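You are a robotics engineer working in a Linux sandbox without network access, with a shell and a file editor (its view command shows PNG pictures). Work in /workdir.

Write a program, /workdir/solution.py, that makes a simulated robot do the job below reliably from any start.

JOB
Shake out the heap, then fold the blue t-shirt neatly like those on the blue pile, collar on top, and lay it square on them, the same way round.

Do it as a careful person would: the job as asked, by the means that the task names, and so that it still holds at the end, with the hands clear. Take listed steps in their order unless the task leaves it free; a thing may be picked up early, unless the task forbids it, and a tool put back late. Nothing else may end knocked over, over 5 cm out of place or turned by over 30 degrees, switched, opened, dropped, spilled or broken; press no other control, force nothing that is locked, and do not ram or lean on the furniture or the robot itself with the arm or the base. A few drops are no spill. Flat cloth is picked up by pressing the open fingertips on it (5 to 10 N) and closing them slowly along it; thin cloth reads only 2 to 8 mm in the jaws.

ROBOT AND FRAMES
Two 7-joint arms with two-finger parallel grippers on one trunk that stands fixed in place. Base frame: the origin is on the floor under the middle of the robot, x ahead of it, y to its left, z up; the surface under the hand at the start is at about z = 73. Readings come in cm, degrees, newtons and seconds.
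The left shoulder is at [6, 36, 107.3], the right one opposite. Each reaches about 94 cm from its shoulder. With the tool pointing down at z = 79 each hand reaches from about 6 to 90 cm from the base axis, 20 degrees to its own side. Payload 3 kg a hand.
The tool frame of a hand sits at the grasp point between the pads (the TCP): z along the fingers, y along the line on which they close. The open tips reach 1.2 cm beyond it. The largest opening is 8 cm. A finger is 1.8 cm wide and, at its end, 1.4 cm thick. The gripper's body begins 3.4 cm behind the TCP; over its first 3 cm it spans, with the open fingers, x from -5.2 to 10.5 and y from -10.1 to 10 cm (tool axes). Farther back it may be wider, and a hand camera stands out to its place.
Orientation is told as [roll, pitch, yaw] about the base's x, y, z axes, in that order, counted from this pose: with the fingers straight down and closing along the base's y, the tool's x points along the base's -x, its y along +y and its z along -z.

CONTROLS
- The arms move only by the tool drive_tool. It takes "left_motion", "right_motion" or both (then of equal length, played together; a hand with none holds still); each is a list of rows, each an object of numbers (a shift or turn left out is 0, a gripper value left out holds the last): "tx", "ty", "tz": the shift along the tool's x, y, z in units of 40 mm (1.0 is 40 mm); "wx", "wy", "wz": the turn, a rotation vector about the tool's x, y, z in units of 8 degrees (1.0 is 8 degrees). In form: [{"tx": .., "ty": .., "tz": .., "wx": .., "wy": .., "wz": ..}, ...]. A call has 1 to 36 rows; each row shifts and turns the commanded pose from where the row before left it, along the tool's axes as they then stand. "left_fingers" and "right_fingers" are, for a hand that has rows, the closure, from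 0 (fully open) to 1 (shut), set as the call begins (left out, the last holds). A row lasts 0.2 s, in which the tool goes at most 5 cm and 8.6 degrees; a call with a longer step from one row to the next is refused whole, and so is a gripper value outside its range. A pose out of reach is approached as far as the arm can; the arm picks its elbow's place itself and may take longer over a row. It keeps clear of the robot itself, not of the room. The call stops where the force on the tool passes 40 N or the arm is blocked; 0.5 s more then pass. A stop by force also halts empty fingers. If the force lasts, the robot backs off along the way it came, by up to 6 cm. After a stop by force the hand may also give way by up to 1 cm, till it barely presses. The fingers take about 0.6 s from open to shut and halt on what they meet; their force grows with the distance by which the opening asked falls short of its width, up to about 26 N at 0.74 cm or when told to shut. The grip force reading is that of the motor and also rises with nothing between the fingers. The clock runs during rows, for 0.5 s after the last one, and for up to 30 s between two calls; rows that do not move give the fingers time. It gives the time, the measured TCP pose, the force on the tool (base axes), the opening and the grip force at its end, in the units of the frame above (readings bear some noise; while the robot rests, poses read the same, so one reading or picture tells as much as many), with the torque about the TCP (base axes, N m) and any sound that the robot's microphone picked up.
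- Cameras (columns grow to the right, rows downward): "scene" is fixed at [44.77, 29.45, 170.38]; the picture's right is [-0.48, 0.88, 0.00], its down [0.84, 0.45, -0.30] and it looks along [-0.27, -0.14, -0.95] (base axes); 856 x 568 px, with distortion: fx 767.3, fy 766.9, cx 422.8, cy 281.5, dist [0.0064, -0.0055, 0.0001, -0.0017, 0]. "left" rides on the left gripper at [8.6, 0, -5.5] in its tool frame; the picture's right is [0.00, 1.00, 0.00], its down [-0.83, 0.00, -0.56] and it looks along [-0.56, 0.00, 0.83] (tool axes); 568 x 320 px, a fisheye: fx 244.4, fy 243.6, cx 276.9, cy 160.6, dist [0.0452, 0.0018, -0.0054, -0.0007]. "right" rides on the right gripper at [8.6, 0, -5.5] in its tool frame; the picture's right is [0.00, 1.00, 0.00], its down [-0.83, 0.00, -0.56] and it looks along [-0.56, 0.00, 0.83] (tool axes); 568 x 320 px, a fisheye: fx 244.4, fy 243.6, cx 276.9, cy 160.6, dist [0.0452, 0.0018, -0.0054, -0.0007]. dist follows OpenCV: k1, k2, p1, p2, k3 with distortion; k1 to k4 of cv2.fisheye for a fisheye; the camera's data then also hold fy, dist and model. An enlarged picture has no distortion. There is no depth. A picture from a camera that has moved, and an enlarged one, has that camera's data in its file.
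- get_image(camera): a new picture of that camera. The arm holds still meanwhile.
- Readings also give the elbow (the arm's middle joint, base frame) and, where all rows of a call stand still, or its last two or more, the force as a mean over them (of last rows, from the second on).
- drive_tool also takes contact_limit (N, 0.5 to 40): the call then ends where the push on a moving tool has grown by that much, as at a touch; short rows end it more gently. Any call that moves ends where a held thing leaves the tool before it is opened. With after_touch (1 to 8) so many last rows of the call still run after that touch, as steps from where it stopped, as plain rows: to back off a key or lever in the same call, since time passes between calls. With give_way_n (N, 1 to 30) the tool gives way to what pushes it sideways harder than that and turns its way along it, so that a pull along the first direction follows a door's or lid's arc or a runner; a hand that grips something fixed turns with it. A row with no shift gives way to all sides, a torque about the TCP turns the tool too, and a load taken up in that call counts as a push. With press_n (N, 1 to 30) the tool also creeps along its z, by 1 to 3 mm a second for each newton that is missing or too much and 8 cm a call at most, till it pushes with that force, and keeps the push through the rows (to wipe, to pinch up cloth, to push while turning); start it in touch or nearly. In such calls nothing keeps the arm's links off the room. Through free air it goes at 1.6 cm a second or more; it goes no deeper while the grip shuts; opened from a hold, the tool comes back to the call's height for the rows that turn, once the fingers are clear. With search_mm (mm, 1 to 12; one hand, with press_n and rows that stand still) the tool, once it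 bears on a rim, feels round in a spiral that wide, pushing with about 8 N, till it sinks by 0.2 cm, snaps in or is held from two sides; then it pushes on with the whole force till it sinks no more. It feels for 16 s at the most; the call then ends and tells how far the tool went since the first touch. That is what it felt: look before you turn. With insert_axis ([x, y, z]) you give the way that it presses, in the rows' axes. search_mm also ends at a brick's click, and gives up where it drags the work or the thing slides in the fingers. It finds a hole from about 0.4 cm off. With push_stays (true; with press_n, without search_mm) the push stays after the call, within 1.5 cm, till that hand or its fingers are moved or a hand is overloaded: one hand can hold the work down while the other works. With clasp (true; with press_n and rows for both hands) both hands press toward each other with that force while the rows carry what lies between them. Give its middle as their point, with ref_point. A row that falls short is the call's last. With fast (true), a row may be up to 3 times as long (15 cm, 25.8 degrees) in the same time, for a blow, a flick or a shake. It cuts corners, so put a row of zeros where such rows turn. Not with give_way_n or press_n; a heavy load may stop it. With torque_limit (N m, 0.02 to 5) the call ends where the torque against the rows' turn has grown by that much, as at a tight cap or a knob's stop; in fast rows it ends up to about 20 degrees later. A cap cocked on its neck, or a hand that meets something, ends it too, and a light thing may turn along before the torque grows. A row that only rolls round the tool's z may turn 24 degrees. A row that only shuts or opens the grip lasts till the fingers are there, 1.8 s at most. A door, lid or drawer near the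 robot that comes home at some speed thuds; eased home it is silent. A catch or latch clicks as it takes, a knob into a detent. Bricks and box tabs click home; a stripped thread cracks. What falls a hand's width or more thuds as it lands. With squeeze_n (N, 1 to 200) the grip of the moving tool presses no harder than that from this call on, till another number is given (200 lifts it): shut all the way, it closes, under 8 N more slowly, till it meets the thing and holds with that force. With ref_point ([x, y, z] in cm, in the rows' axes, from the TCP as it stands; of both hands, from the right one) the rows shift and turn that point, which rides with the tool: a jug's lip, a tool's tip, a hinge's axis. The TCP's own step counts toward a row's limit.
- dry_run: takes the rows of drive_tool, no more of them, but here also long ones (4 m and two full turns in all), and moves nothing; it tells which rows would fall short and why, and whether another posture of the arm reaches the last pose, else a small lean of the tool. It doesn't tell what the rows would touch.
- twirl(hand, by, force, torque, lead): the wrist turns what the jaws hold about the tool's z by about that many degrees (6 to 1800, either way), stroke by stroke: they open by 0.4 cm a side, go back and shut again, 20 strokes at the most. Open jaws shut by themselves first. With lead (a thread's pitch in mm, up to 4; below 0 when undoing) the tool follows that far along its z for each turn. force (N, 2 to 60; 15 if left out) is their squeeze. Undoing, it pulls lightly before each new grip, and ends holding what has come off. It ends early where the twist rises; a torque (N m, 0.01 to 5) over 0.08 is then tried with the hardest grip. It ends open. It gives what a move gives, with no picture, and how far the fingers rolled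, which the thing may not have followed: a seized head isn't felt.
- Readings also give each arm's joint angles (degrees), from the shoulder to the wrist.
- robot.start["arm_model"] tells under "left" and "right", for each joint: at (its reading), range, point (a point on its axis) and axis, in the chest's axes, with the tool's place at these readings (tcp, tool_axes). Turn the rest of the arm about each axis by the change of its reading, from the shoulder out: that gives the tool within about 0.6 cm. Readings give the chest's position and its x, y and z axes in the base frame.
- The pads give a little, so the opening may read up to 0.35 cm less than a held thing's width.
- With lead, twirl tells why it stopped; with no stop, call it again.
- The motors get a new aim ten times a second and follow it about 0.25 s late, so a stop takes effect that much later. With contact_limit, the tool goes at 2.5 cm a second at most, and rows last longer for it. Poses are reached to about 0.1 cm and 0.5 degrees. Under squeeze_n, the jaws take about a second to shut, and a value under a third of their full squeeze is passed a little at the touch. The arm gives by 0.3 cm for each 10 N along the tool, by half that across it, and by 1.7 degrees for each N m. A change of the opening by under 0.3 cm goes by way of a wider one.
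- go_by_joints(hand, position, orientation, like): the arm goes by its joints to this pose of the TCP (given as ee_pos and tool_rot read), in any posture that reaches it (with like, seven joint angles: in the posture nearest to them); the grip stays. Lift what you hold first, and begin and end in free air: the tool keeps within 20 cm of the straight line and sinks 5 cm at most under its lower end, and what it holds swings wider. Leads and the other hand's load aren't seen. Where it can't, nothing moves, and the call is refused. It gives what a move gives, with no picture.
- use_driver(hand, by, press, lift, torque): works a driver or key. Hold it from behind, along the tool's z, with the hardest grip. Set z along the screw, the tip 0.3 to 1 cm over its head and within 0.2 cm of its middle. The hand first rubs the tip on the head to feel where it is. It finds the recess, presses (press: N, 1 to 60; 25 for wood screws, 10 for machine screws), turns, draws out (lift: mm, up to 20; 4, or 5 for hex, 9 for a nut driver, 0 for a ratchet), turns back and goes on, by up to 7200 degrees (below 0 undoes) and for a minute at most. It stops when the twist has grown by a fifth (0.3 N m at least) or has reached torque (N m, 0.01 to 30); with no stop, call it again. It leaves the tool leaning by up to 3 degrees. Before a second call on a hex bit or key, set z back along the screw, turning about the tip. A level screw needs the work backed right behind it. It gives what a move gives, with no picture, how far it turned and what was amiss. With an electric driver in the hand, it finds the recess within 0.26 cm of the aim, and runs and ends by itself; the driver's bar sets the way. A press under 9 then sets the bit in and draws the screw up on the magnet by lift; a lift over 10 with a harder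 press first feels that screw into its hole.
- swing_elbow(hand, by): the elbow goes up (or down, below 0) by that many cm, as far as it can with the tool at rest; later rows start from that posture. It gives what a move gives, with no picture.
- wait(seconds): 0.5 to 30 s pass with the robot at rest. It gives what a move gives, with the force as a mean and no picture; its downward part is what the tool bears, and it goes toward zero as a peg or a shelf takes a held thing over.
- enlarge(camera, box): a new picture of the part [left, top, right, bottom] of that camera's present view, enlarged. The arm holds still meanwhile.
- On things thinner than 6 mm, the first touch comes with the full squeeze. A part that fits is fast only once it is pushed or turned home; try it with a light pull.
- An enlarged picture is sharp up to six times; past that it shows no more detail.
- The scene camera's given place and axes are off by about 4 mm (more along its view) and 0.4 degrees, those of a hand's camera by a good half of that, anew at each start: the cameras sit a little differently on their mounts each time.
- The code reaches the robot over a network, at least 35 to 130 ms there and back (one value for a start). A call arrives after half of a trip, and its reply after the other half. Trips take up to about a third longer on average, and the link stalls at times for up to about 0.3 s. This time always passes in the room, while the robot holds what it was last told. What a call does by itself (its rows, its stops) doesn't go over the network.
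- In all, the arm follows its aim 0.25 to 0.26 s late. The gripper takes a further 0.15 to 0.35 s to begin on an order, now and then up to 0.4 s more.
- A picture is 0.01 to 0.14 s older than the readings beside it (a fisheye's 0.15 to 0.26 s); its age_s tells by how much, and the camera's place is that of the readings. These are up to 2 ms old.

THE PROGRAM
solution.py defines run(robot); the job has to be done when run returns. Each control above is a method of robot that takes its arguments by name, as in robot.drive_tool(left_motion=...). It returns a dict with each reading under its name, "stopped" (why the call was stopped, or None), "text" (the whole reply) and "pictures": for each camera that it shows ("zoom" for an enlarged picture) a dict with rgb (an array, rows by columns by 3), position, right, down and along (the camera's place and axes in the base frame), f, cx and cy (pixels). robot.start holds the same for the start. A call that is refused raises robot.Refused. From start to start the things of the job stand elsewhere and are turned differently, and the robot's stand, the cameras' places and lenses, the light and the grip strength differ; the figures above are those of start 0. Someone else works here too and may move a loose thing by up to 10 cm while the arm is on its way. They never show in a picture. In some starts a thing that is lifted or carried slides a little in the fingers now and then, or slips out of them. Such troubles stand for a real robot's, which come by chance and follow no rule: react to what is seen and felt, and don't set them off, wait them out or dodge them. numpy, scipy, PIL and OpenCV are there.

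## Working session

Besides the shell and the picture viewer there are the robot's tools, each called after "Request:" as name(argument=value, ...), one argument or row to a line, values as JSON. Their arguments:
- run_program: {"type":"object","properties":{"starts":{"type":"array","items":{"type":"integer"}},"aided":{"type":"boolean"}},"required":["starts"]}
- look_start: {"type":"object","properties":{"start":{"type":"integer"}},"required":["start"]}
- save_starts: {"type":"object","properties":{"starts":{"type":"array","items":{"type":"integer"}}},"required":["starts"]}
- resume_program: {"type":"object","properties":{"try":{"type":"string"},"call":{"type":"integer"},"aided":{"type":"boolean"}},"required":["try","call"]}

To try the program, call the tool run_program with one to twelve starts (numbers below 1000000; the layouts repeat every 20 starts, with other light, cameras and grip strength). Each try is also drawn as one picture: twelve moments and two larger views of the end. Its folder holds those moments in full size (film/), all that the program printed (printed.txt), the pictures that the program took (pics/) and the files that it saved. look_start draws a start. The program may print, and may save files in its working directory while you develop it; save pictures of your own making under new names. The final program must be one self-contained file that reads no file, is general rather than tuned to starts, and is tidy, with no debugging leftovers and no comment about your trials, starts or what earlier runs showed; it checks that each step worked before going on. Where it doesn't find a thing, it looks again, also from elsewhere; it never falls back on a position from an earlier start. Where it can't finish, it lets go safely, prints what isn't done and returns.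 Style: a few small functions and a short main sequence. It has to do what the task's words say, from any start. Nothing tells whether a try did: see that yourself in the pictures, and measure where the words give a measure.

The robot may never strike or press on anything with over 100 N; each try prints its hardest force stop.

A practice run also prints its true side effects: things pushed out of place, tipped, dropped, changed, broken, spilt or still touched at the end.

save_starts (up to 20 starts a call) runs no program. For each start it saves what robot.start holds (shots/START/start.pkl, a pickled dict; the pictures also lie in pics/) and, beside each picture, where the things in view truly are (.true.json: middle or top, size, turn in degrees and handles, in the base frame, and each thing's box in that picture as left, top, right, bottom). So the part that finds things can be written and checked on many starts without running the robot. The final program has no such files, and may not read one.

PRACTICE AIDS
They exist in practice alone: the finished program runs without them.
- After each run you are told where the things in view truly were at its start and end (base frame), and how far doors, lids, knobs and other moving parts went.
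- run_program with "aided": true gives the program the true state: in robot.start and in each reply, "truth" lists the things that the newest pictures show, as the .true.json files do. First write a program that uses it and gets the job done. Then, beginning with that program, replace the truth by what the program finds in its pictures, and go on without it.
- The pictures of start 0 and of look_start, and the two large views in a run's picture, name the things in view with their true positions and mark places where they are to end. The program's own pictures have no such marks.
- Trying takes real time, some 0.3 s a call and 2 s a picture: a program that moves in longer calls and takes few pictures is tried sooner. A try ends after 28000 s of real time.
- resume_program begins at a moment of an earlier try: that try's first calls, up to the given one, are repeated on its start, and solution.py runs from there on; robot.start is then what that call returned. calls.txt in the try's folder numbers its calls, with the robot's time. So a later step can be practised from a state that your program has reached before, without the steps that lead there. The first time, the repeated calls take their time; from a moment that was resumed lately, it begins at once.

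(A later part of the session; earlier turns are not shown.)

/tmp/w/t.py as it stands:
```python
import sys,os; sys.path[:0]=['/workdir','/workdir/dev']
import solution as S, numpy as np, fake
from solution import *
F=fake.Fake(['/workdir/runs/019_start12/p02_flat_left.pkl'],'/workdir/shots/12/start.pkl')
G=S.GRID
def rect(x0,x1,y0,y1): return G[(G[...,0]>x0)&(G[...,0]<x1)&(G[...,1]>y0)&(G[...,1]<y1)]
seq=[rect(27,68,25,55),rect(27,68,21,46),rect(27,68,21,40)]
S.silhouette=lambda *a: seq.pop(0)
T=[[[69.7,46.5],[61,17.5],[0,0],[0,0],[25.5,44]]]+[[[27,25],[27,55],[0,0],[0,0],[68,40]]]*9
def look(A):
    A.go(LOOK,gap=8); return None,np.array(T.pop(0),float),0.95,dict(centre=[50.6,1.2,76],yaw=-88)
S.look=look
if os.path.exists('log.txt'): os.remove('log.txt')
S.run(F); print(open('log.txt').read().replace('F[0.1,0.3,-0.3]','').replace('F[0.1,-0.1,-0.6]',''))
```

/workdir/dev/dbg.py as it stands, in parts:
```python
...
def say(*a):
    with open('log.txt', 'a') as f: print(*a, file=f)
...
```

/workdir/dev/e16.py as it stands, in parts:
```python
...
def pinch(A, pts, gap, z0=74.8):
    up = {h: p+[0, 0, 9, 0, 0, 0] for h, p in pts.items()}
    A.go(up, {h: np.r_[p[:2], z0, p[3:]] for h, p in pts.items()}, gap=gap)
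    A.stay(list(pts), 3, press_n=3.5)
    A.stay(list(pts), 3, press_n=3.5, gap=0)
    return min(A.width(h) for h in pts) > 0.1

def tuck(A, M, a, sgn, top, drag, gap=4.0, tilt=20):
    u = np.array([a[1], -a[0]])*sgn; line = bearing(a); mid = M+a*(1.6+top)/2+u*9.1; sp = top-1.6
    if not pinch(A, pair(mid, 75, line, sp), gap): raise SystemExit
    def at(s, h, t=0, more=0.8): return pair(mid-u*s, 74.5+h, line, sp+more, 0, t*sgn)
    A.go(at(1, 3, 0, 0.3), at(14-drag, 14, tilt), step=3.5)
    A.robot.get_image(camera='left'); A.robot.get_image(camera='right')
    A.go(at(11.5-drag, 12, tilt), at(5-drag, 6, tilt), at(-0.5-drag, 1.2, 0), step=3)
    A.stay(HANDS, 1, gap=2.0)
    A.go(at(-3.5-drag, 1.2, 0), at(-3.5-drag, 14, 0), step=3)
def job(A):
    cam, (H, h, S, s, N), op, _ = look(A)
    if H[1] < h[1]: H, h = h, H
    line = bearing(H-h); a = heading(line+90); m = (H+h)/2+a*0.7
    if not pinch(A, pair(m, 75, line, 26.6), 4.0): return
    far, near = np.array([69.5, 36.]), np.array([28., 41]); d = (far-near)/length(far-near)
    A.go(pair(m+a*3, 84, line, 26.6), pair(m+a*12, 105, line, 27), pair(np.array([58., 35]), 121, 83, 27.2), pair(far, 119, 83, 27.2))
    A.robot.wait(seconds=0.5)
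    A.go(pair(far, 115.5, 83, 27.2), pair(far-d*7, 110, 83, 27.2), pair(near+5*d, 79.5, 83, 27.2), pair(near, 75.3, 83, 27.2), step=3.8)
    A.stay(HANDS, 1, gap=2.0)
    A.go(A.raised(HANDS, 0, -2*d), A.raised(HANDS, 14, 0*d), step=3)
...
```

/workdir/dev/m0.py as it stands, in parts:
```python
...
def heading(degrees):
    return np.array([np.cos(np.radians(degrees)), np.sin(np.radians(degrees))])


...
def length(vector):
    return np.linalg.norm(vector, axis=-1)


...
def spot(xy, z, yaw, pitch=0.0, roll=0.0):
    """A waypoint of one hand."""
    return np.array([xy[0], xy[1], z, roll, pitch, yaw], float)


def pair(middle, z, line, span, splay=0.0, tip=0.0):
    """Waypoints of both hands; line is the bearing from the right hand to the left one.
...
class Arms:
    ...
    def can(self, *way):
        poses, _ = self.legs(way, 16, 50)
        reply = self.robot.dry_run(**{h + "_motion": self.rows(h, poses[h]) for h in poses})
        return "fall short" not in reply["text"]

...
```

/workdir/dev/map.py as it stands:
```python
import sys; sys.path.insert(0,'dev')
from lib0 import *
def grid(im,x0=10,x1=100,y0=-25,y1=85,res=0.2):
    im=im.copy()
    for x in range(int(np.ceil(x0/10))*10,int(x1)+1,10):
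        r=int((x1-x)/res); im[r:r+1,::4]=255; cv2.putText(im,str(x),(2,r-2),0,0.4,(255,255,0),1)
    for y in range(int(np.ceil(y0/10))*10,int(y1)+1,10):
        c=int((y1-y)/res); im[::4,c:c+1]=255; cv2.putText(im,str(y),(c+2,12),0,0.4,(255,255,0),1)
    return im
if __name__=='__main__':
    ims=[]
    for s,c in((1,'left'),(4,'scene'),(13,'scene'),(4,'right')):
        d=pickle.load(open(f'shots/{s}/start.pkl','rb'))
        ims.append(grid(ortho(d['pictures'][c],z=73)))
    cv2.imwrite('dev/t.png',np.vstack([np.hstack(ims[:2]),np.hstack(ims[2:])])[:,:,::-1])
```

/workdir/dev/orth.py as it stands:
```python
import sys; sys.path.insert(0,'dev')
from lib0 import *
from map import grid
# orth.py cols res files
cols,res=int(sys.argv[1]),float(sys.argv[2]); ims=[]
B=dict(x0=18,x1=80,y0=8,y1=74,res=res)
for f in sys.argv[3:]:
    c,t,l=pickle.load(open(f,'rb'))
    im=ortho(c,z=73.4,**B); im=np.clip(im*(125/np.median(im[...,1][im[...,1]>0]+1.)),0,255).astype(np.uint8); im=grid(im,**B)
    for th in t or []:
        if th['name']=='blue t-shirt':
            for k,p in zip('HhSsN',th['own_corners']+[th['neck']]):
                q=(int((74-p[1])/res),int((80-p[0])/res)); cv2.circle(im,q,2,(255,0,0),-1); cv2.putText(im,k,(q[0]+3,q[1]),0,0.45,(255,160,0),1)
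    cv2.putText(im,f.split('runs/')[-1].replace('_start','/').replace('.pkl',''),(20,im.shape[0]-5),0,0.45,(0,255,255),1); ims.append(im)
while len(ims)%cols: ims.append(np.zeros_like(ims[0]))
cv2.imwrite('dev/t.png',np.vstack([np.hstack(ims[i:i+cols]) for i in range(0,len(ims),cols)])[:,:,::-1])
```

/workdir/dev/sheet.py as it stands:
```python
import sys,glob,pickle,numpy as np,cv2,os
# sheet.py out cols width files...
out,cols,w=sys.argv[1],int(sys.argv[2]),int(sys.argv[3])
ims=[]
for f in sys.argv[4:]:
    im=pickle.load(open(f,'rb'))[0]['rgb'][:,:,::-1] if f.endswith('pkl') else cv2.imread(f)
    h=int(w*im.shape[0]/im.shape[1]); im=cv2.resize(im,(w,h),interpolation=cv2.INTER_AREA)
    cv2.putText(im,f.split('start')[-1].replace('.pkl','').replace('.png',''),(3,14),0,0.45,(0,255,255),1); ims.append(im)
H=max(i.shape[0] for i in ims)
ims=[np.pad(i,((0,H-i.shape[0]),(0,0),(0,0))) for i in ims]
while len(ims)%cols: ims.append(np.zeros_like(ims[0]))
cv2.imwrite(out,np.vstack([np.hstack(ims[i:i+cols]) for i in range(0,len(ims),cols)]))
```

Request:
resume_program(
  try="007_start12",
  call=68,
  aided=true,
)

```text
start 12: the program crashed; ended at 198 s after 17 calls; force stops 0; side effects: parade tee is still touched; picture: runs/022_start12/film.png
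truly, at the start (base frame, cm): blue t-shirt middle [35.4, 28.7, 76.3], its own corners (two of the hem, then the upper outer ends) [[27.4, 27.8, 73.1], [34.5, 28.9, 73.1], [40.2, 18.8, 73.1], [29.8, 35.9, 73.1]], the middle of its top edge [43.9, 26.3, 73.5], 19% lying open; folded blue t-shirt middle [50.6, 1.2, 76.1], turned -88.0 degrees; folded blue t-shirt middle [51.6, 1.7, 74.0], turned -90.0 degrees; brass hasp pin middle [48.1, 67.0, 73.9], turned -90.0 degrees; blue star banner middle [82.9, 24.8, 75.1], its own corners [[81.7, 33.5, 73.1], [74.0, 24.7, 73.9], [91.1, 19.5, 73.1], [81.6, 32.8, 74.2]], 25% lying open
truly, at the end (base frame, cm): blue t-shirt middle [48.0, 38.6, 73.5], its own corners (two of the hem, then the upper outer ends) [[28.2, 55.5, 74.0], [24.9, 26.2, 73.7], [52.9, 18.7, 75.3], [63.0, 50.0, 74.9]], the middle of its top edge [67.2, 36.9, 73.3], 89% lying open; blue star banner middle [82.9, 24.8, 75.1], its own corners [[81.7, 33.5, 73.1], [74.0, 24.7, 73.9], [91.1, 19.5, 73.1], [81.6, 32.8, 74.2]], 25% lying open; folded blue t-shirt middle [51.6, 1.7, 74.0], turned -90.0 degrees; red-striped flag middle [83.4, 48.3, 74.9], its own corners [[84.3, 60.1, 73.1], [76.6, 50.4, 73.1], [89.0, 34.4, 73.1], [90.2, 55.8, 74.3]], 24% lying open; folded blue t-shirt middle [50.6, 1.2, 76.1], turned -88.0 degrees; brass hasp pin middle [48.1, 67.0, 73.9], turned -90.0 degrees
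truly, parts that move: cedar case lid turns from 0 (shut) to 100 (open) degrees: 100 at the start, 100 to 100 on the way, 100 at the end
Traceback (most recent call last):
  File "solution.py", line 263, in run
    job(Arms(Spy(robot)))
    ~~~^^^^^^^^^^^^^^^^^^
  File "solution.py", line 241, in job
    tuck(A, M, a, 1, length(N-M)-3.2, 9)
    ~~~~^^^^^^^^^^^^^^^^^^^^^^^^^^^^^^^^
  File "solution.py", line 220, in tuck
    if not pinch(A, pair(mid, 75, line, sp), gap): raise SystemExit
           ~~~~~^^^^^^^^^^^^^^^^^^^^^^^^^^^^^^^^^
  File "solution.py", line 213, in pinch
    A.go(up, {h: np.r_[p[:2], z0, p[3:]] for h, p in pts.items()}, gap=gap)
    ~~~~^^^^^^^^^^^^^^^^^^^^^^^^^^^^^^^^^^^^^^^^^^^^^^^^^^^^^^^^^^^^^^^^^^^
  File "solution.py", line 146, in go
    raise Setback("a move was cut short")
<run_path>.Setback: a move was cut short
```

```bash
cd /workdir; cat runs/022_start12/log.txt; tail -5 runs/022_start12/calls.txt; rm -f dev/t.png; python dev/orth.py 2 0.11 runs/022_start12/p01_left.pkl runs/022_start12/p02_left.pkl
```

```text
#1 [look] 1r 150.0s |r [54.1,-10.1,100.0] [0,0,75] F[-0.4,0.6,-0.2] w3.62
#2 [look] 3r 152.8s |l [53.4,38.1,124.5] [0,24,0] F[-0.1,-0.5,0.4] w7.98
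#3 [look] 4r 154.7s |l [53.4,38.0,124.5] [0,24,0] F[0.0,-0.2,-0.6] w7.98 |r [54.0,-10.0,100.0] [0,0,75] F[-0.2,-0.2,-0.8] w8.01
#4 [look] PIC 1 [[69.6, 46.5, 73.4], [61.1, 17.6, 74.3], [32.6, 25.2, 74.1], [39.2, 54.1, 73.1]] [25.2, 44.4, 73.2] 0.9 75.5
#5 [pinch] 9r 158.6s |l [68.7,45.0,74.6] [0,0,-106] F[-0.4,0.7,-0.4] w3.96 |r [61.0,19.5,75.0] [0,0,74] F[-0.2,0.0,0.0] w4.02
#6 [pinch] 14r 159.8s |l [68.7,45.0,74.4] [0,0,-106] F[0.3,0.5,3.6] w4.02 |r [61.0,19.5,74.6] [0,0,74] F[0.7,-0.1,-0.2] w4.02
#7 [pinch] 24r 162.1s |l [68.7,45.0,74.5] [0,0,-106] F[0.0,-0.1,2.9] w0.29 |r [61.0,19.5,74.6] [0,0,74] F[-0.8,-1.1,4.2] w0.23
#8 [] 41r 166.5s |l [71.2,49.6,119.0] [0,0,-97] F[0.5,-0.4,0.1] w0.29 |r [67.9,22.4,118.3] [-23,-25,88] F[0.0,-0.3,-0.2] w0.23
#10 [] 62r 171.8s |l [29.6,54.4,75.6] [0,0,-97] F[0.0,-0.8,-0.1] w0.28 |r [26.3,27.6,75.2] [0,0,83] F[1.3,0.6,0.8] w0.23
#11 [] 88r 178.2s |l [29.6,54.4,75.6] [0,0,-97] F[0.0,0.3,-0.8] w2.0 |r [26.3,27.6,75.2] [0,0,83] F[-0.1,0.7,0.1] w2.01
#12 [] 107r 183.4s |l [29.7,54.4,89.3] [0,0,-97] F[0.7,0.7,0.0] w2.0 |r [26.8,27.6,89.2] [0,0,83] F[-0.4,0.7,-0.2] w2.01
#13 [look] 108r 185.5s |r [54.0,-10.0,100.0] [0,0,75] F[0.3,0.2,-1.1] w2.01
#14 [look] 112r 190.2s |l [53.4,38.0,124.5] [0,24,0] F[0.1,-0.5,-0.1] w2.0
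#15 [look] 115r 191.9s |l [53.4,38.0,124.5] [0,24,0] F[-0.9,0.3,-0.3] w8.0 |r [54.0,-10.0,100.0] [0,0,75] F[-0.3,-0.1,-0.6] w7.94
#16 [look] PIC 2 [[28.2, 55.5, 74.0], [24.9, 26.1, 73.7], [52.8, 18.9, 75.4], [63.0, 50.0, 74.9]] [66.4, 36.8, 73.5] 0.89 76.3
#17 [pinch<tuck] 125r 198.3s |l [62.4,28.4,74.6] [0,0,174] F[0.3,-0.3,0.2] w4.0 |r [25.8,31.7,78.4] [0,0,-6] F[-0.4,-1.0,0.0] w3.96 right hand out of reach, approached as far as the arm can: row 25 (row 25: the arm would meet the robot's body; short by 3.8 cm and 0.0 degrees)
81 185.5 s go_by_joints
82 190.2 s go_by_joints
83 191.9 s drive_tool
84 192.0 s get_image
85 198.3 s drive_tool
```

View /workdir/dev/t.png

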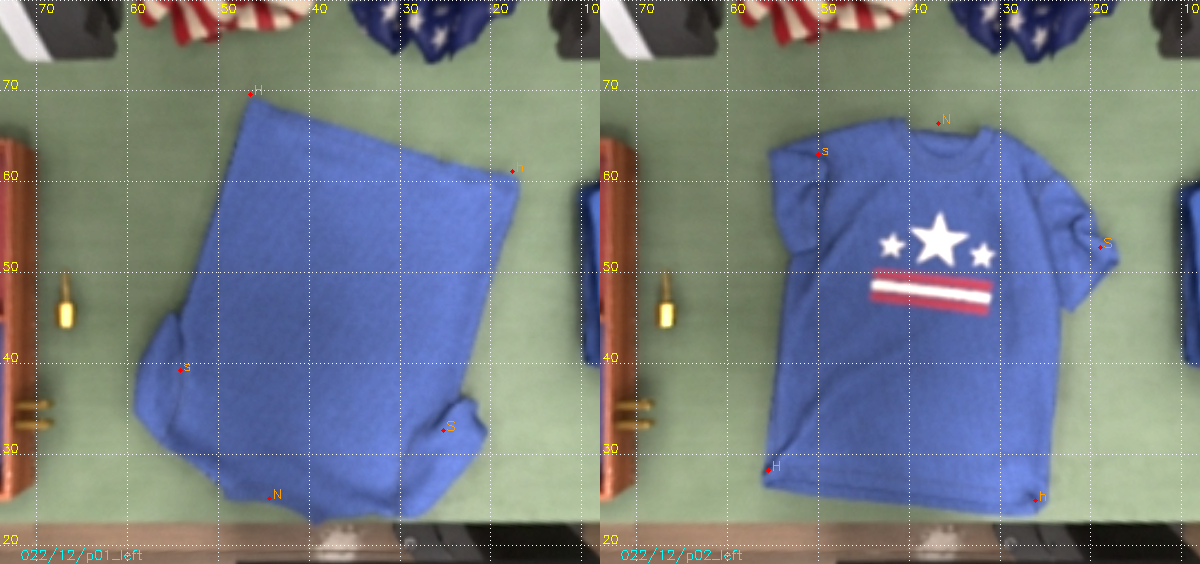

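View /workdir/runs/022_start12/film.png

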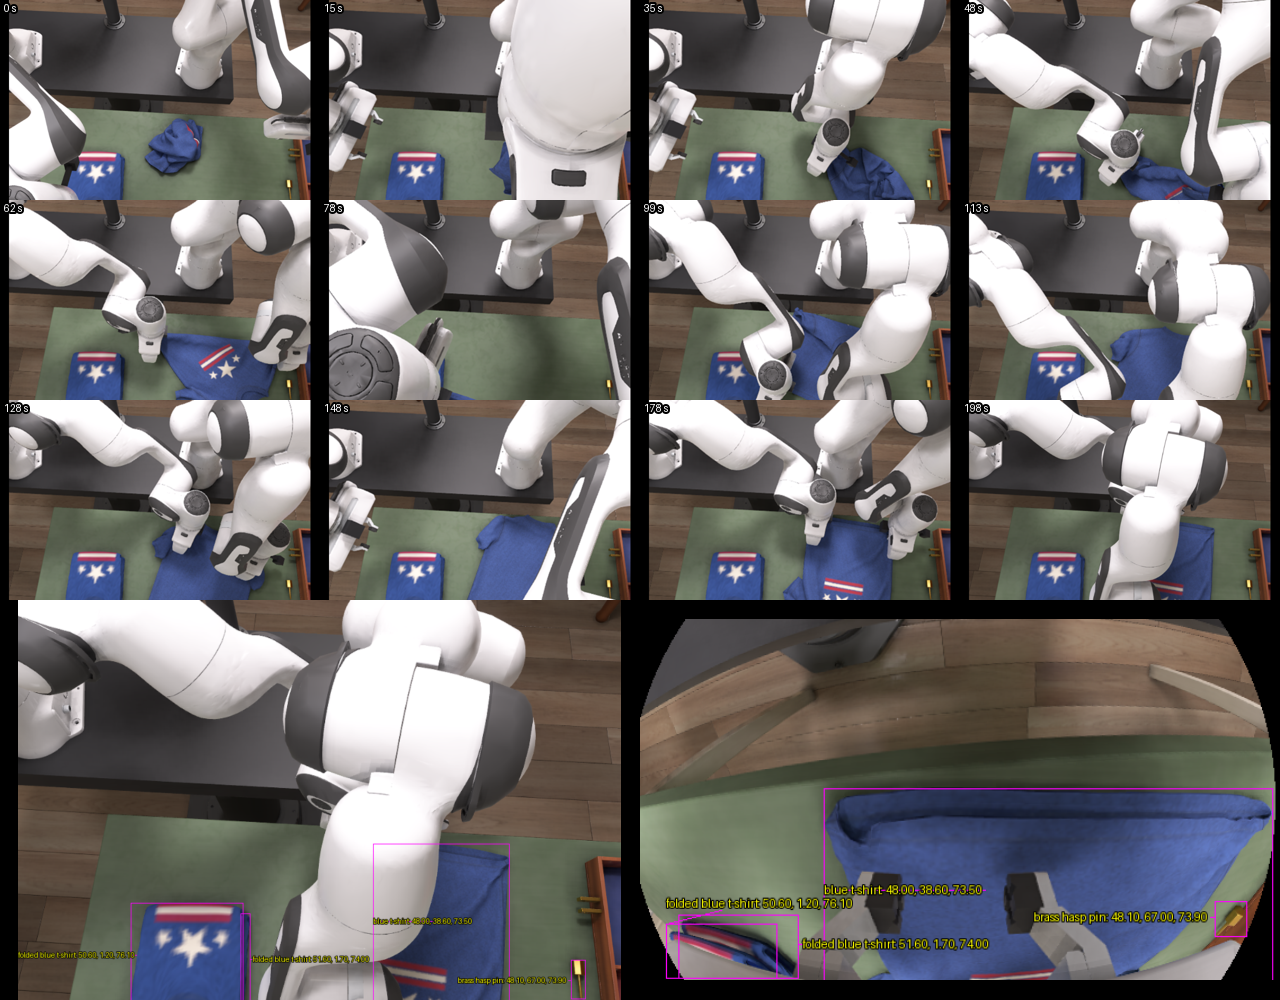

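```bash
cd /workdir && python - <<'E'
s=open('dev/e16.py').read()
s=s.replace("def tuck(","""def along(middle, z, line, span, tip=0):
    half = heading(line)*span/2
    return {'left': spot(middle+half, z, line-180, 0, -tip), 'right': spot(middle-half, z, line+180, 0, -tip)}
def tuck(""")
s=s.replace("pinch(A, pair(mid, 75, line, sp), gap)","pinch(A, along(mid, 75, line, sp), gap)").replace("return pair(mid-u*s, 74.5+h, line, sp+more, 0, t*sgn)","return along(mid-u*s, 74.5+h, line, sp+more, t*sgn)")
i=s.index("    cam, (H, h, S, s, N), op, _ = look(A)\n    if H[1]"); j=s.index("    cam, (H, h, S, s, N), op, _ = look(A)\n    M = (H+h)/2")
s=s[:i]+s[j:]
s=s.replace("    tuck(A, M, a, 1, length(N-M)-3.2, 9)","""    for x in (24, 26, 28, 30):
        say(x, [A.can({'right': spot((x, y), 84, yaw)}, {'right': spot((x, y), 74.5, yaw)}) for y in (22, 32, 40) for yaw in (0, 178)])
    tuck(A, M+a*0.6, a, 1, length(N-M)-3.8, 9)""")
open('dev/e17.py','w').write(s)
E
cat dev/m0.py dev/dbg.py dev/e17.py > solution.py; cd /tmp/w; sed -i 's/^T=.*/T=[[[27,25],[27,55],[0,0],[0,0],[68,40]]]*9/' t.py; python t.py | grep tuck | head
```

```text
#26 [pinch<tuck] 0r 7.8s |l [64.8,30.9,74.8] [0,0,180]  w4.0 |r [29.8,30.9,74.8] [0,0,180]  w4.0 
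#27 [pinch<tuck] 0r 9.0s |l [64.8,30.9,74.8] [0,0,180]  w4.0 |r [29.8,30.9,74.8] [0,0,180]  w4.0 
#28 [pinch<tuck] 0r 10.2s |l [64.8,30.9,74.8] [0,0,180]  w0.4 |r [29.8,30.9,74.8] [0,0,180]  w0.4 
#29 [tuck] 0r 11.8s |l [65.2,35.9,88.5] [-20,0,-180]  w0.4 |r [29.4,35.9,88.5] [-20,0,180]  w0.4 
#30 [tuck] PIC 1 [[79.3, 22.0, 76.2], [80.3, 24.5, 77.1], [76.9, 50.9, 76.3], [61.7, 43.4, 73.3]] [68.4, 56.6, 73.5] 0.3 80.1
#31 [tuck] PIC 2 [[79.3, 22.0, 76.2], [80.3, 24.5, 77.1], [76.9, 50.9, 76.3], [61.7, 43.4, 73.3]] [68.4, 56.6, 73.5] 0.3 80.1
#32 [tuck] 0r 14.0s |l [65.2,21.4,75.7] [0,0,-180]  w0.4 |r [29.4,21.4,75.7] [0,0,180]  w0.4 
#33 [tuck] 0r 14.8s |l [65.2,21.4,75.7] [0,0,-180]  w2.0 |r [29.4,21.4,75.7] [0,0,180]  w2.0 
#34 [tuck] 0r 16.6s |l [65.2,18.4,88.5] [0,0,-180]  w2.0 |r [29.4,18.4,88.5] [0,0,180]  w2.0 
#36 [pinch<tuck] 0r 27.0s |l [64.8,39.7,74.8] [0,0,-180]  w4.0 |r [29.2,39.7,74.8] [-2,1,180]  w4.0 
```

Request:
resume_program(
  try="022_start12",
  call=84,
  aided=true,
)

```text
start 12: the program ran to its end; ended at 286 s after 71 calls; force stops 0; side effects: none; picture: runs/023_start12/film.png
truly, at the start (base frame, cm): blue t-shirt middle [35.4, 28.7, 76.3], its own corners (two of the hem, then the upper outer ends) [[27.4, 27.8, 73.1], [34.5, 28.9, 73.1], [40.2, 18.8, 73.1], [29.8, 35.9, 73.1]], the middle of its top edge [43.9, 26.3, 73.5], 19% lying open; folded blue t-shirt middle [50.6, 1.2, 76.1], turned -88.0 degrees; folded blue t-shirt middle [51.6, 1.7, 74.0], turned -90.0 degrees; brass hasp pin middle [48.1, 67.0, 73.9], turned -90.0 degrees; blue star banner middle [82.9, 24.8, 75.1], its own corners [[81.7, 33.5, 73.1], [74.0, 24.7, 73.9], [91.1, 19.5, 73.1], [81.6, 32.8, 74.2]], 25% lying open
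truly, at the end (base frame, cm): blue t-shirt middle [51.9, 2.7, 77.9], its own corners (two of the hem, then the upper outer ends) [[57.1, 14.2, 73.3], [60.6, -6.5, 78.0], [57.5, -2.9, 79.1], [60.7, 7.6, 77.4]], the middle of its top edge [62.6, 3.6, 76.5], 35% lying open; folded blue t-shirt middle [50.6, 1.2, 76.1], turned -88.0 degrees; folded blue t-shirt middle [51.6, 1.7, 74.0], turned -90.0 degrees
```

```bash
cd /workdir && cat runs/023_start12/log.txt | cut -c1-260; ls runs/023_start12; sed -i 's/y0=8,y1=74/y0=-14,y1=70/; s/74-p\[1\]/70-p[1]/' dev/orth.py; rm -f dev/t.png; python dev/orth.py 2 0.12 runs/023_start12/p04_left.pkl runs/023_start12/p07_left.pkl runs/023_start12/p10_left.pkl runs/023_start12/p11_left.pkl
```

```text
#1 [look] 1r 193.0s |r [54.0,-10.0,100.0] [0,0,75] F[-0.3,0.3,-0.1] w7.94
#2 [look] 1r 194.2s |l [53.4,38.0,124.5] [0,24,0] F[0.1,-0.3,0.8] w7.98
#3 [look] 2r 194.9s |l [53.4,38.0,124.5] [0,24,0] F[-0.4,-0.1,0.4] w7.98 |r [54.0,-10.0,100.0] [0,0,75] F[-0.2,-0.3,0.6] w7.94
#4 [look] PIC 1 [[28.2, 55.5, 74.0], [24.9, 26.1, 73.7], [52.8, 18.9, 75.4], [63.0, 50.0, 74.9]] [66.4, 36.8, 73.5] 0.89 76.3
#7 [can] dry right hand would fall short: row 5 (row 5: the arm would meet the robot's body; short by 6.5 cm and 0.0 degrees; no clear posture reaches the last pose from here; it does with the tool turned by [0.0,
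#9 [can] dry right hand would fall short: row 4, 5 (row 4: the arm would meet the other arm; short by 1.9 cm and 2.0 degrees; no clear posture reaches the last pose from here; it does with the tool turned by [21.0
#10 [can] dry right hand would fall short: row 4 (row 4: the arm would meet the other arm; short by 1.0 cm and 2.0 degrees; another posture of the arm reaches the last pose)
24 [True, True, False, True, False, False]
#13 [can] dry right hand would fall short: row 5 (row 5: the arm would meet the robot's body; short by 2.9 cm and 0.0 degrees; no clear posture reaches the last pose from here; it does with the tool turned by [0.0,
#15 [can] dry right hand would fall short: row 5 (row 5: the arm would meet the robot's body; short by 1.7 cm and 0.0 degrees; no clear posture reaches the last pose from here)
26 [True, True, False, True, False, True]
28 [True, True, True, True, True, True]
30 [True, True, True, True, True, True]
#29 [pinch<tuck] 20r 202.8s |l [62.3,28.3,74.7] [0,0,174] F[-0.2,0.0,-0.5] w3.98 |r [26.4,31.7,74.8] [0,0,174] F[0.9,0.6,0.4] w3.97
#30 [pinch<tuck] 27r 204.0s |l [62.3,28.3,74.5] [0,0,174] F[-0.1,-0.1,3.1] w3.98 |r [26.3,31.7,74.5] [0,0,174] F[-0.4,-1.0,3.2] w3.97
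#31 [pinch<tuck] 37r 205.8s |l [62.3,28.3,74.5] [0,0,174] F[1.0,-1.1,4.0] w0.32 |r [26.3,31.7,74.5] [0,0,174] F[0.1,-0.8,3.9] w0.34
#32 [tuck] 45r 207.4s |l [63.4,33.0,88.3] [-20,0,174] F[-0.3,0.1,-0.2] w0.32 |r [26.5,36.5,88.3] [-20,0,174] F[-0.4,-0.7,0.6] w0.34
#33 [tuck] PIC 2 [[27.3, 51.1, 73.9], [25.8, 35.7, 82.7], [56.0, 32.1, 75.6], [61.9, 47.4, 74.8]] [67.2, 36.3, 78.9] 0.53 88.8
#34 [tuck] PIC 3 [[27.3, 51.1, 73.9], [25.7, 35.6, 82.8], [55.9, 31.9, 75.7], [61.9, 47.4, 74.9]] [67.2, 36.2, 78.9] 0.53 88.8
#35 [tuck] 63r 209.9s |l [61.7,18.4,75.4] [0,0,174] F[-0.3,0.8,0.1] w0.32 |r [25.0,22.2,75.6] [0,0,174] F[-0.5,0.2,0.7] w0.34
#36 [tuck] 71r 211.3s |l [61.7,18.4,75.3] [0,0,174] F[0.0,-0.4,0.2] w2.0 |r [25.0,22.2,75.6] [0,0,174] F[0.8,0.1,-0.2] w2.04
#37 [tuck] 78r 213.3s |l [61.6,15.6,88.3] [0,0,174] F[-0.2,0.4,-0.3] w2.0 |r [25.0,19.2,88.1] [0,0,174] F[1.8,-0.2,0.3] w2.04
#38 [look] 79r 215.5s |r [54.0,-10.0,100.0] [0,0,75] F[-0.3,0.6,-0.3] w2.04
#39 [look] 84r 220.1s |l [53.4,38.0,124.5] [0,24,0] F[0.2,-0.4,0.1] w2.0
#40 [look] 85r 221.8s |l [53.4,38.0,124.5] [0,24,0] F[0.1,0.8,-1.0] w7.92 |r [54.0,-10.0,100.0] [0,0,75] F[-0.6,0.9,1.0] w7.97
#41 [look] PIC 4 [[26.6, 44.7, 73.8], [24.4, 25.3, 73.2], [55.0, 28.3, 74.0], [61.5, 39.7, 74.9]] [66.1, 26.2, 73.2] 0.74 75.3
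edge [np.float64(21.425584277347035), np.float64(21.19836971386509)]
#42 [pinch<tuck] 94r 228.8s |l [63.9,34.5,74.7] [0,0,175] F[-0.8,0.0,0.0] w3.97 |r [26.1,38.1,74.6] [0,0,175] F[1.3,-0.6,0.5] w3.96
#43 [pinch<tuck] 101r 229.9s |l [63.9,34.5,74.5] [0,0,175] F[0.0,-0.8,5.3] w3.97 |r [26.0,38.1,74.5] [0,0,175] F[-0.2,-1.6,4.2] w3.96
#44 [pinch<tuck] 133r 235.9s |l [63.9,34.5,74.5] [0,0,175] F[-0.9,0.2,4.0] w0.4 |r [26.1,38.1,74.5] [0,0,175] F[-1.0,-0.9,3.4] w0.35
#45 [tuck] 143r 237.9s |l [62.8,20.7,88.4] [20,0,175] F[0.2,0.5,-0.2] w0.37 |r [24.4,23.9,88.2] [20,0,175] F[-0.5,-0.1,-0.3] w0.36
#46 [tuck] PIC 5 [[24.3, 24.3, 81.4], [24.5, 25.5, 73.2], [55.0, 28.8, 74.0], [57.3, 27.1, 74.5]] [65.7, 20.0, 80.3] 0.25 88.6
#47 [tuck] PIC 6 [[24.4, 24.4, 81.4], [24.5, 25.5, 73.2], [55.0, 28.8, 74.0], [57.3, 27.1, 74.5]] [65.7, 20.3, 80.3] 0.25 88.6
#48 [tuck] 167r 241.6s |l [64.1,34.9,75.8] [0,0,175] F[0.0,1.1,-0.6] w0.37 |r [25.5,38.4,75.7] [0,0,175] F[-0.6,0.6,-0.4] w0.36
#49 [tuck] 174r 242.8s |l [64.1,34.9,75.8] [0,0,175] F[-0.2,0.2,-1.1] w1.98 |r [25.6,38.4,75.6] [0,0,175] F[0.3,-1.0,-0.3] w1.95
#50 [tuck] 179r 244.5s |l [64.3,37.9,88.3] [0,0,175] F[-0.6,0.5,-0.5] w1.98 |r [25.8,41.4,88.2] [-1,0,175] F[0.6,0.6,-0.7] w1.95
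#51 [look] 181r 247.6s |r [54.0,-10.0,100.0] [0,0,75] F[-0.4,-0.9,0.9] w1.95
#52 [look] 184r 252.8s |l [53.4,38.0,124.5] [0,24,0] F[1.1,0.7,-0.2] w1.98
#53 [look] 185r 254.4s |l [53.4,38.0,124.5] [0,24,0] F[0.6,-0.8,-0.7] w7.99 |r [54.0,-10.0,100.0] [0,0,75] F[-0.8,0.5,-0.8] w7.97
#54 [look] PIC 7 [[24.8, 34.0, 73.2], [24.6, 25.7, 73.1], [55.3, 29.3, 73.8], [57.1, 27.6, 73.8]] [66.1, 28.3, 73.2] 0.54 75.7
strip 44.3680419921875 28.34836196899414 19.44707679748535 43.62012481689453 -5.194427490234375
mid -41.465370677744886 -22.79689984153778
#55 [pinch] 191r 258.1s |l [45.1,35.9,75.4] [0,-10,-95] F[-0.3,0.2,1.5] w4.51 |r [44.2,20.5,75.4] [0,-10,85] F[0.8,-0.6,0.3] w4.46
#56 [pinch] 197r 259.3s |l [45.1,35.8,75.0] [0,-10,-95] F[0.3,-1.0,0.2] w4.51 |r [44.2,20.4,75.0] [0,-10,85] F[0.2,0.6,0.6] w4.46
#57 [pinch] 217r 262.7s |l [45.1,35.8,74.8] [0,-10,-95] F[0.1,-0.2,3.5] w0.26 |r [44.3,20.6,74.6] [0,-10,85] F[0.9,-0.1,3.4] w0.25
#58 [] 235r 266.5s |l [64.2,9.2,101.6] [0,-10,-88] F[-0.3,0.6,0.6] w0.26 |r [64.8,-5.9,102.0] [0,-10,92] F[0.2,-0.8,0.4] w0.25
#59 [] PIC 8 [[62.4, 14.4, 80.9], [64.2, -6.2, 81.1], [66.4, -2.7, 85.3], [63.8, 7.4, 80.8]] [68.3, 3.3, 79.1] 0.15 102.1
#60 [] PIC 9 [[60.7, 14.3, 81.1], [62.2, -7.2, 81.2], [64.0, -3.1, 85.0], [61.8, 7.3, 81.0]] [65.1, 3.2, 78.8] 0.15 102.1
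#61 [] 271r 270.6s |l [41.0,8.5,79.2] [28,-10,-88] F[1.2,0.3,1.6] w0.26 |r [41.5,-6.9,79.4] [-28,-10,92] F[1.3,-0.9,0.3] w0.25
#62 [] 280r 271.8s |l [41.0,8.5,79.2] [28,-10,-88] F[0.1,-0.2,-1.0] w1.97 |r [41.5,-6.9,79.4] [-28,-10,92] F[-0.5,0.0,0.0] w2.02
#63 [] 291r 274.5s |l [35.5,9.2,91.8] [0,-10,-88] F[1.0,-0.3,-0.1] w1.97 |r [35.7,-7.9,92.1] [0,-10,92] F[-0.6,-0.1,-0.2] w2.03
#64 [look] 293r 276.9s |r [54.0,-10.0,100.0] [0,0,75] F[1.0,-0.3,0.1] w2.03
#65 [look] 295r 280.4s |l [53.4,38.1,124.6] [0,24,0] F[1.2,0.3,0.0] w1.97
#66 [look] 296r 281.9s |l [53.4,38.1,124.5] [0,24,0] F[0.1,-0.1,-0.3] w8.0 |r [54.0,-10.0,100.0] [0,0,75] F[0.5,-0.3,-0.7] w8.02
#67 [look] PIC 10 [[57.1, 14.2, 73.3], [60.6, -6.5, 78.0], [57.5, -2.9, 79.1], [60.7, 7.6, 77.4]] [62.6, 3.6, 76.5] 0.35 80.1
#68 [] 299r 284.4s |l [54.7,1.1,103.9] [0,34,0] F[0.2,-0.2,0.8] w8.0 |r [44.4,-22.8,92.0] [0,-31,75] F[-0.2,-0.6,1.0] w8.02
#70 [] PIC 11 [[57.1, 14.2, 73.3], [60.6, -6.5, 78.0], [57.5, -2.9, 79.1], [60.7, 7.6, 77.4]] [62.6, 3.6, 76.5] 0.35 80.1
#71 [] PIC 12 [[57.1, 14.2, 73.3], [60.6, -6.5, 78.0], [57.5, -2.9, 79.1], [60.7, 7.6, 77.4]] [62.6, 3.6, 76.5] 0.35 80.1
calls.txt
film
film.png
log.txt
p01_left.pkl
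p02_left.pkl
p03_right.pkl
p04_left.pkl
p05_left.pkl
p06_right.pkl
p07_left.pkl
p08_left.pkl
p09_right.pkl
p10_left.pkl
p11_left.pkl
p12_right.pkl
pics
printed.txt
solution.py
```

View /workdir/dev/t.png

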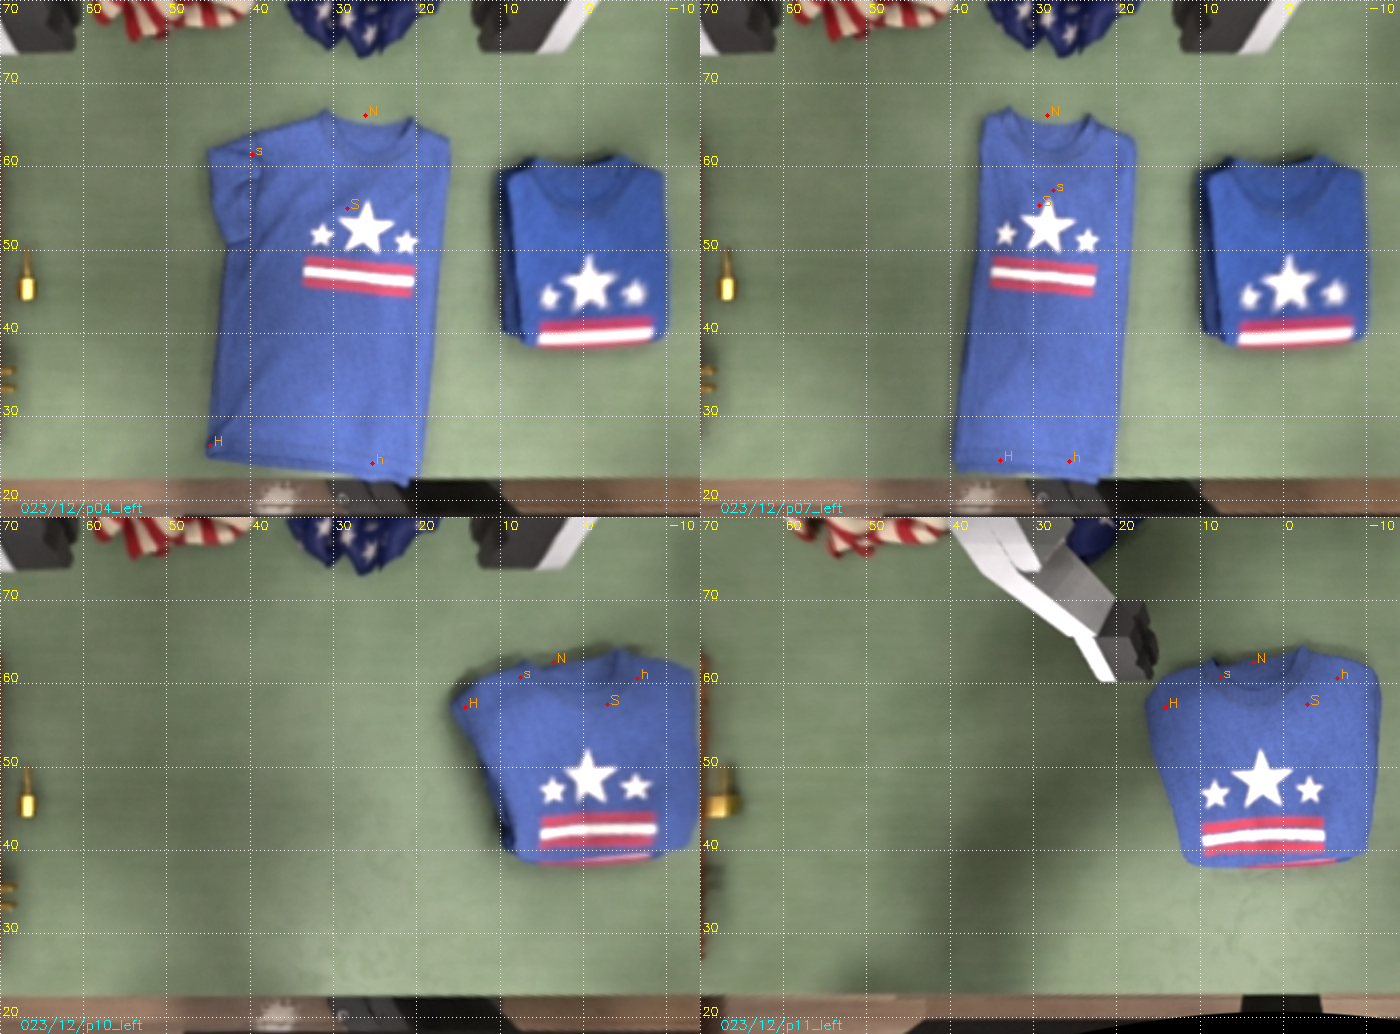

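View /workdir/runs/023_start12/film.png

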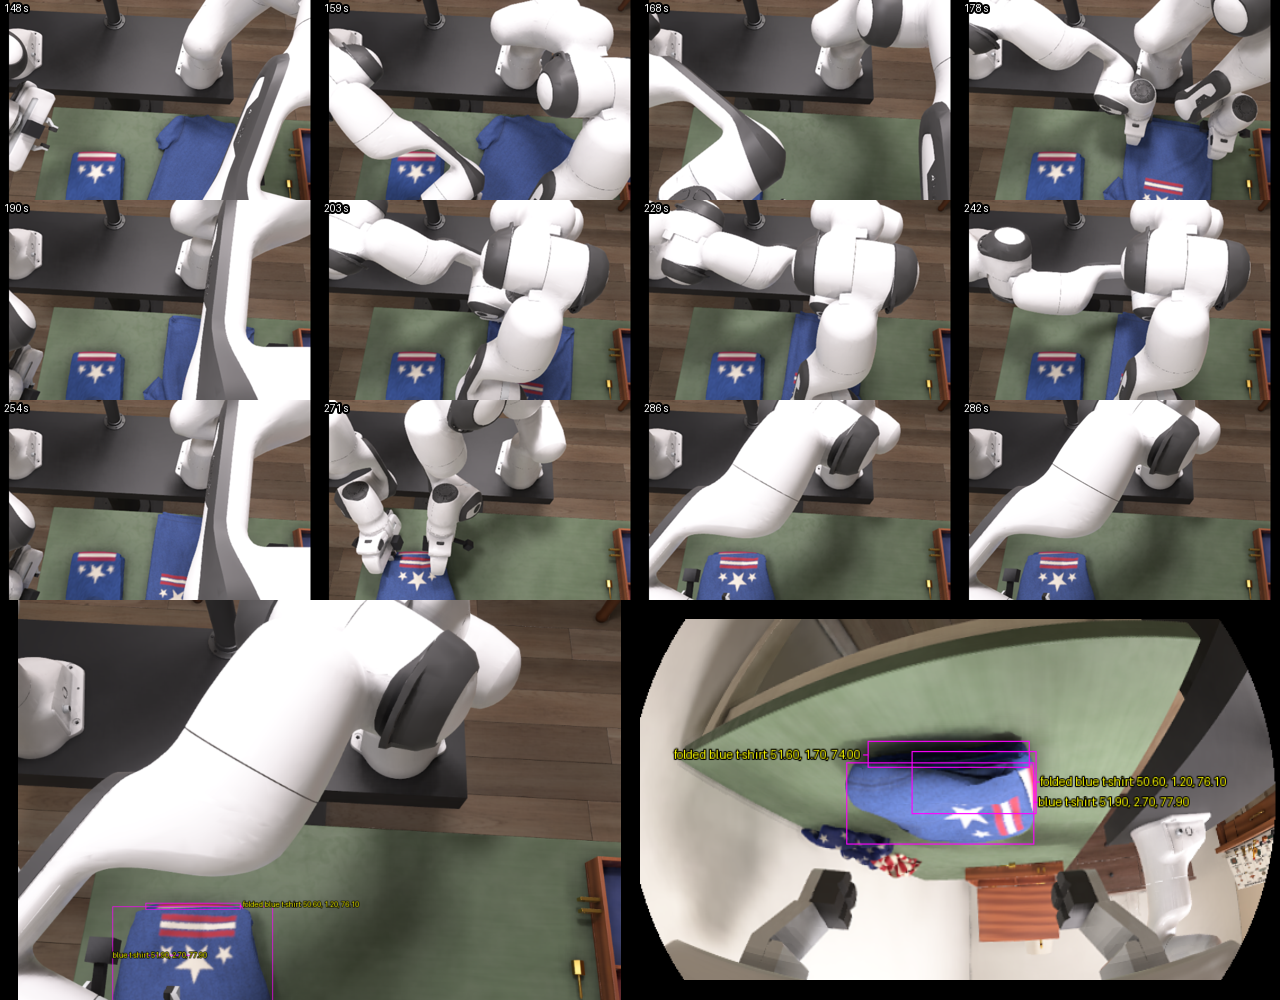

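```bash
cd /workdir && rm -f dev/t.png; python dev/sheet.py dev/t.png 3 568 runs/023_start12/p02_left.pkl runs/023_start12/p03_right.pkl runs/023_start12/p06_right.pkl runs/023_start12/p08_left.pkl runs/023_start12/p09_right.pkl runs/023_start12/p11_left.pkl runs/017_start12/p02_hang_left.pkl runs/017_start12/p03_hang_right.pkl runs/017_start12/p04_half_left.pkl  runs/017_start12/p05_half_right.pkl runs/017_start12/p06_end_left.pkl runs/012_start12/p03_hang_left.pkl; grep truth runs/017_start12/log.txt
```

```text
   truth 1 left [[67.4, 37.6, 74.9], [65.6, 27.6, 73.8], [42.3, 33.3, 74.3], [40.3, 38.9, 75.2]] [30.6, 31.8, 73.2] 0.44
   truth 2 left [[70.6, 6.9, 85.0], [66.6, -3.2, 81.9], [69.2, -0.1, 111.2], [66.3, 5.9, 112.2]] [60.3, -1.1, 115.8] 0.11
   truth 3 right [[70.0, 8.0, 85.0], [66.7, -3.5, 81.8], [68.9, -0.1, 111.1], [66.3, 6.1, 112.1]] [60.2, -1.1, 115.8] 0.11
   truth 4 left [[61.2, 6.7, 78.5], [63.4, -7.8, 75.7], [43.5, -1.2, 89.3], [41.3, 4.8, 90.5]] [34.4, -2.4, 93.7] 0.34
   truth 5 right [[61.2, 6.7, 78.4], [63.4, -7.8, 75.7], [43.5, -1.2, 89.3], [41.3, 4.8, 90.5]] [34.5, -2.4, 93.7] 0.34
   truth 6 left [[61.2, 6.8, 78.2], [63.0, -7.8, 75.2], [56.1, -0.8, 78.3], [55.3, 5.6, 78.4]] [54.1, -0.8, 81.0] 0.24
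   truth 7 right [[61.2, 6.8, 78.2], [63.0, -7.8, 75.2], [56.1, -0.8, 78.3], [55.3, 5.6, 78.4]] [54.1, -0.8, 81.0] 0.24
```

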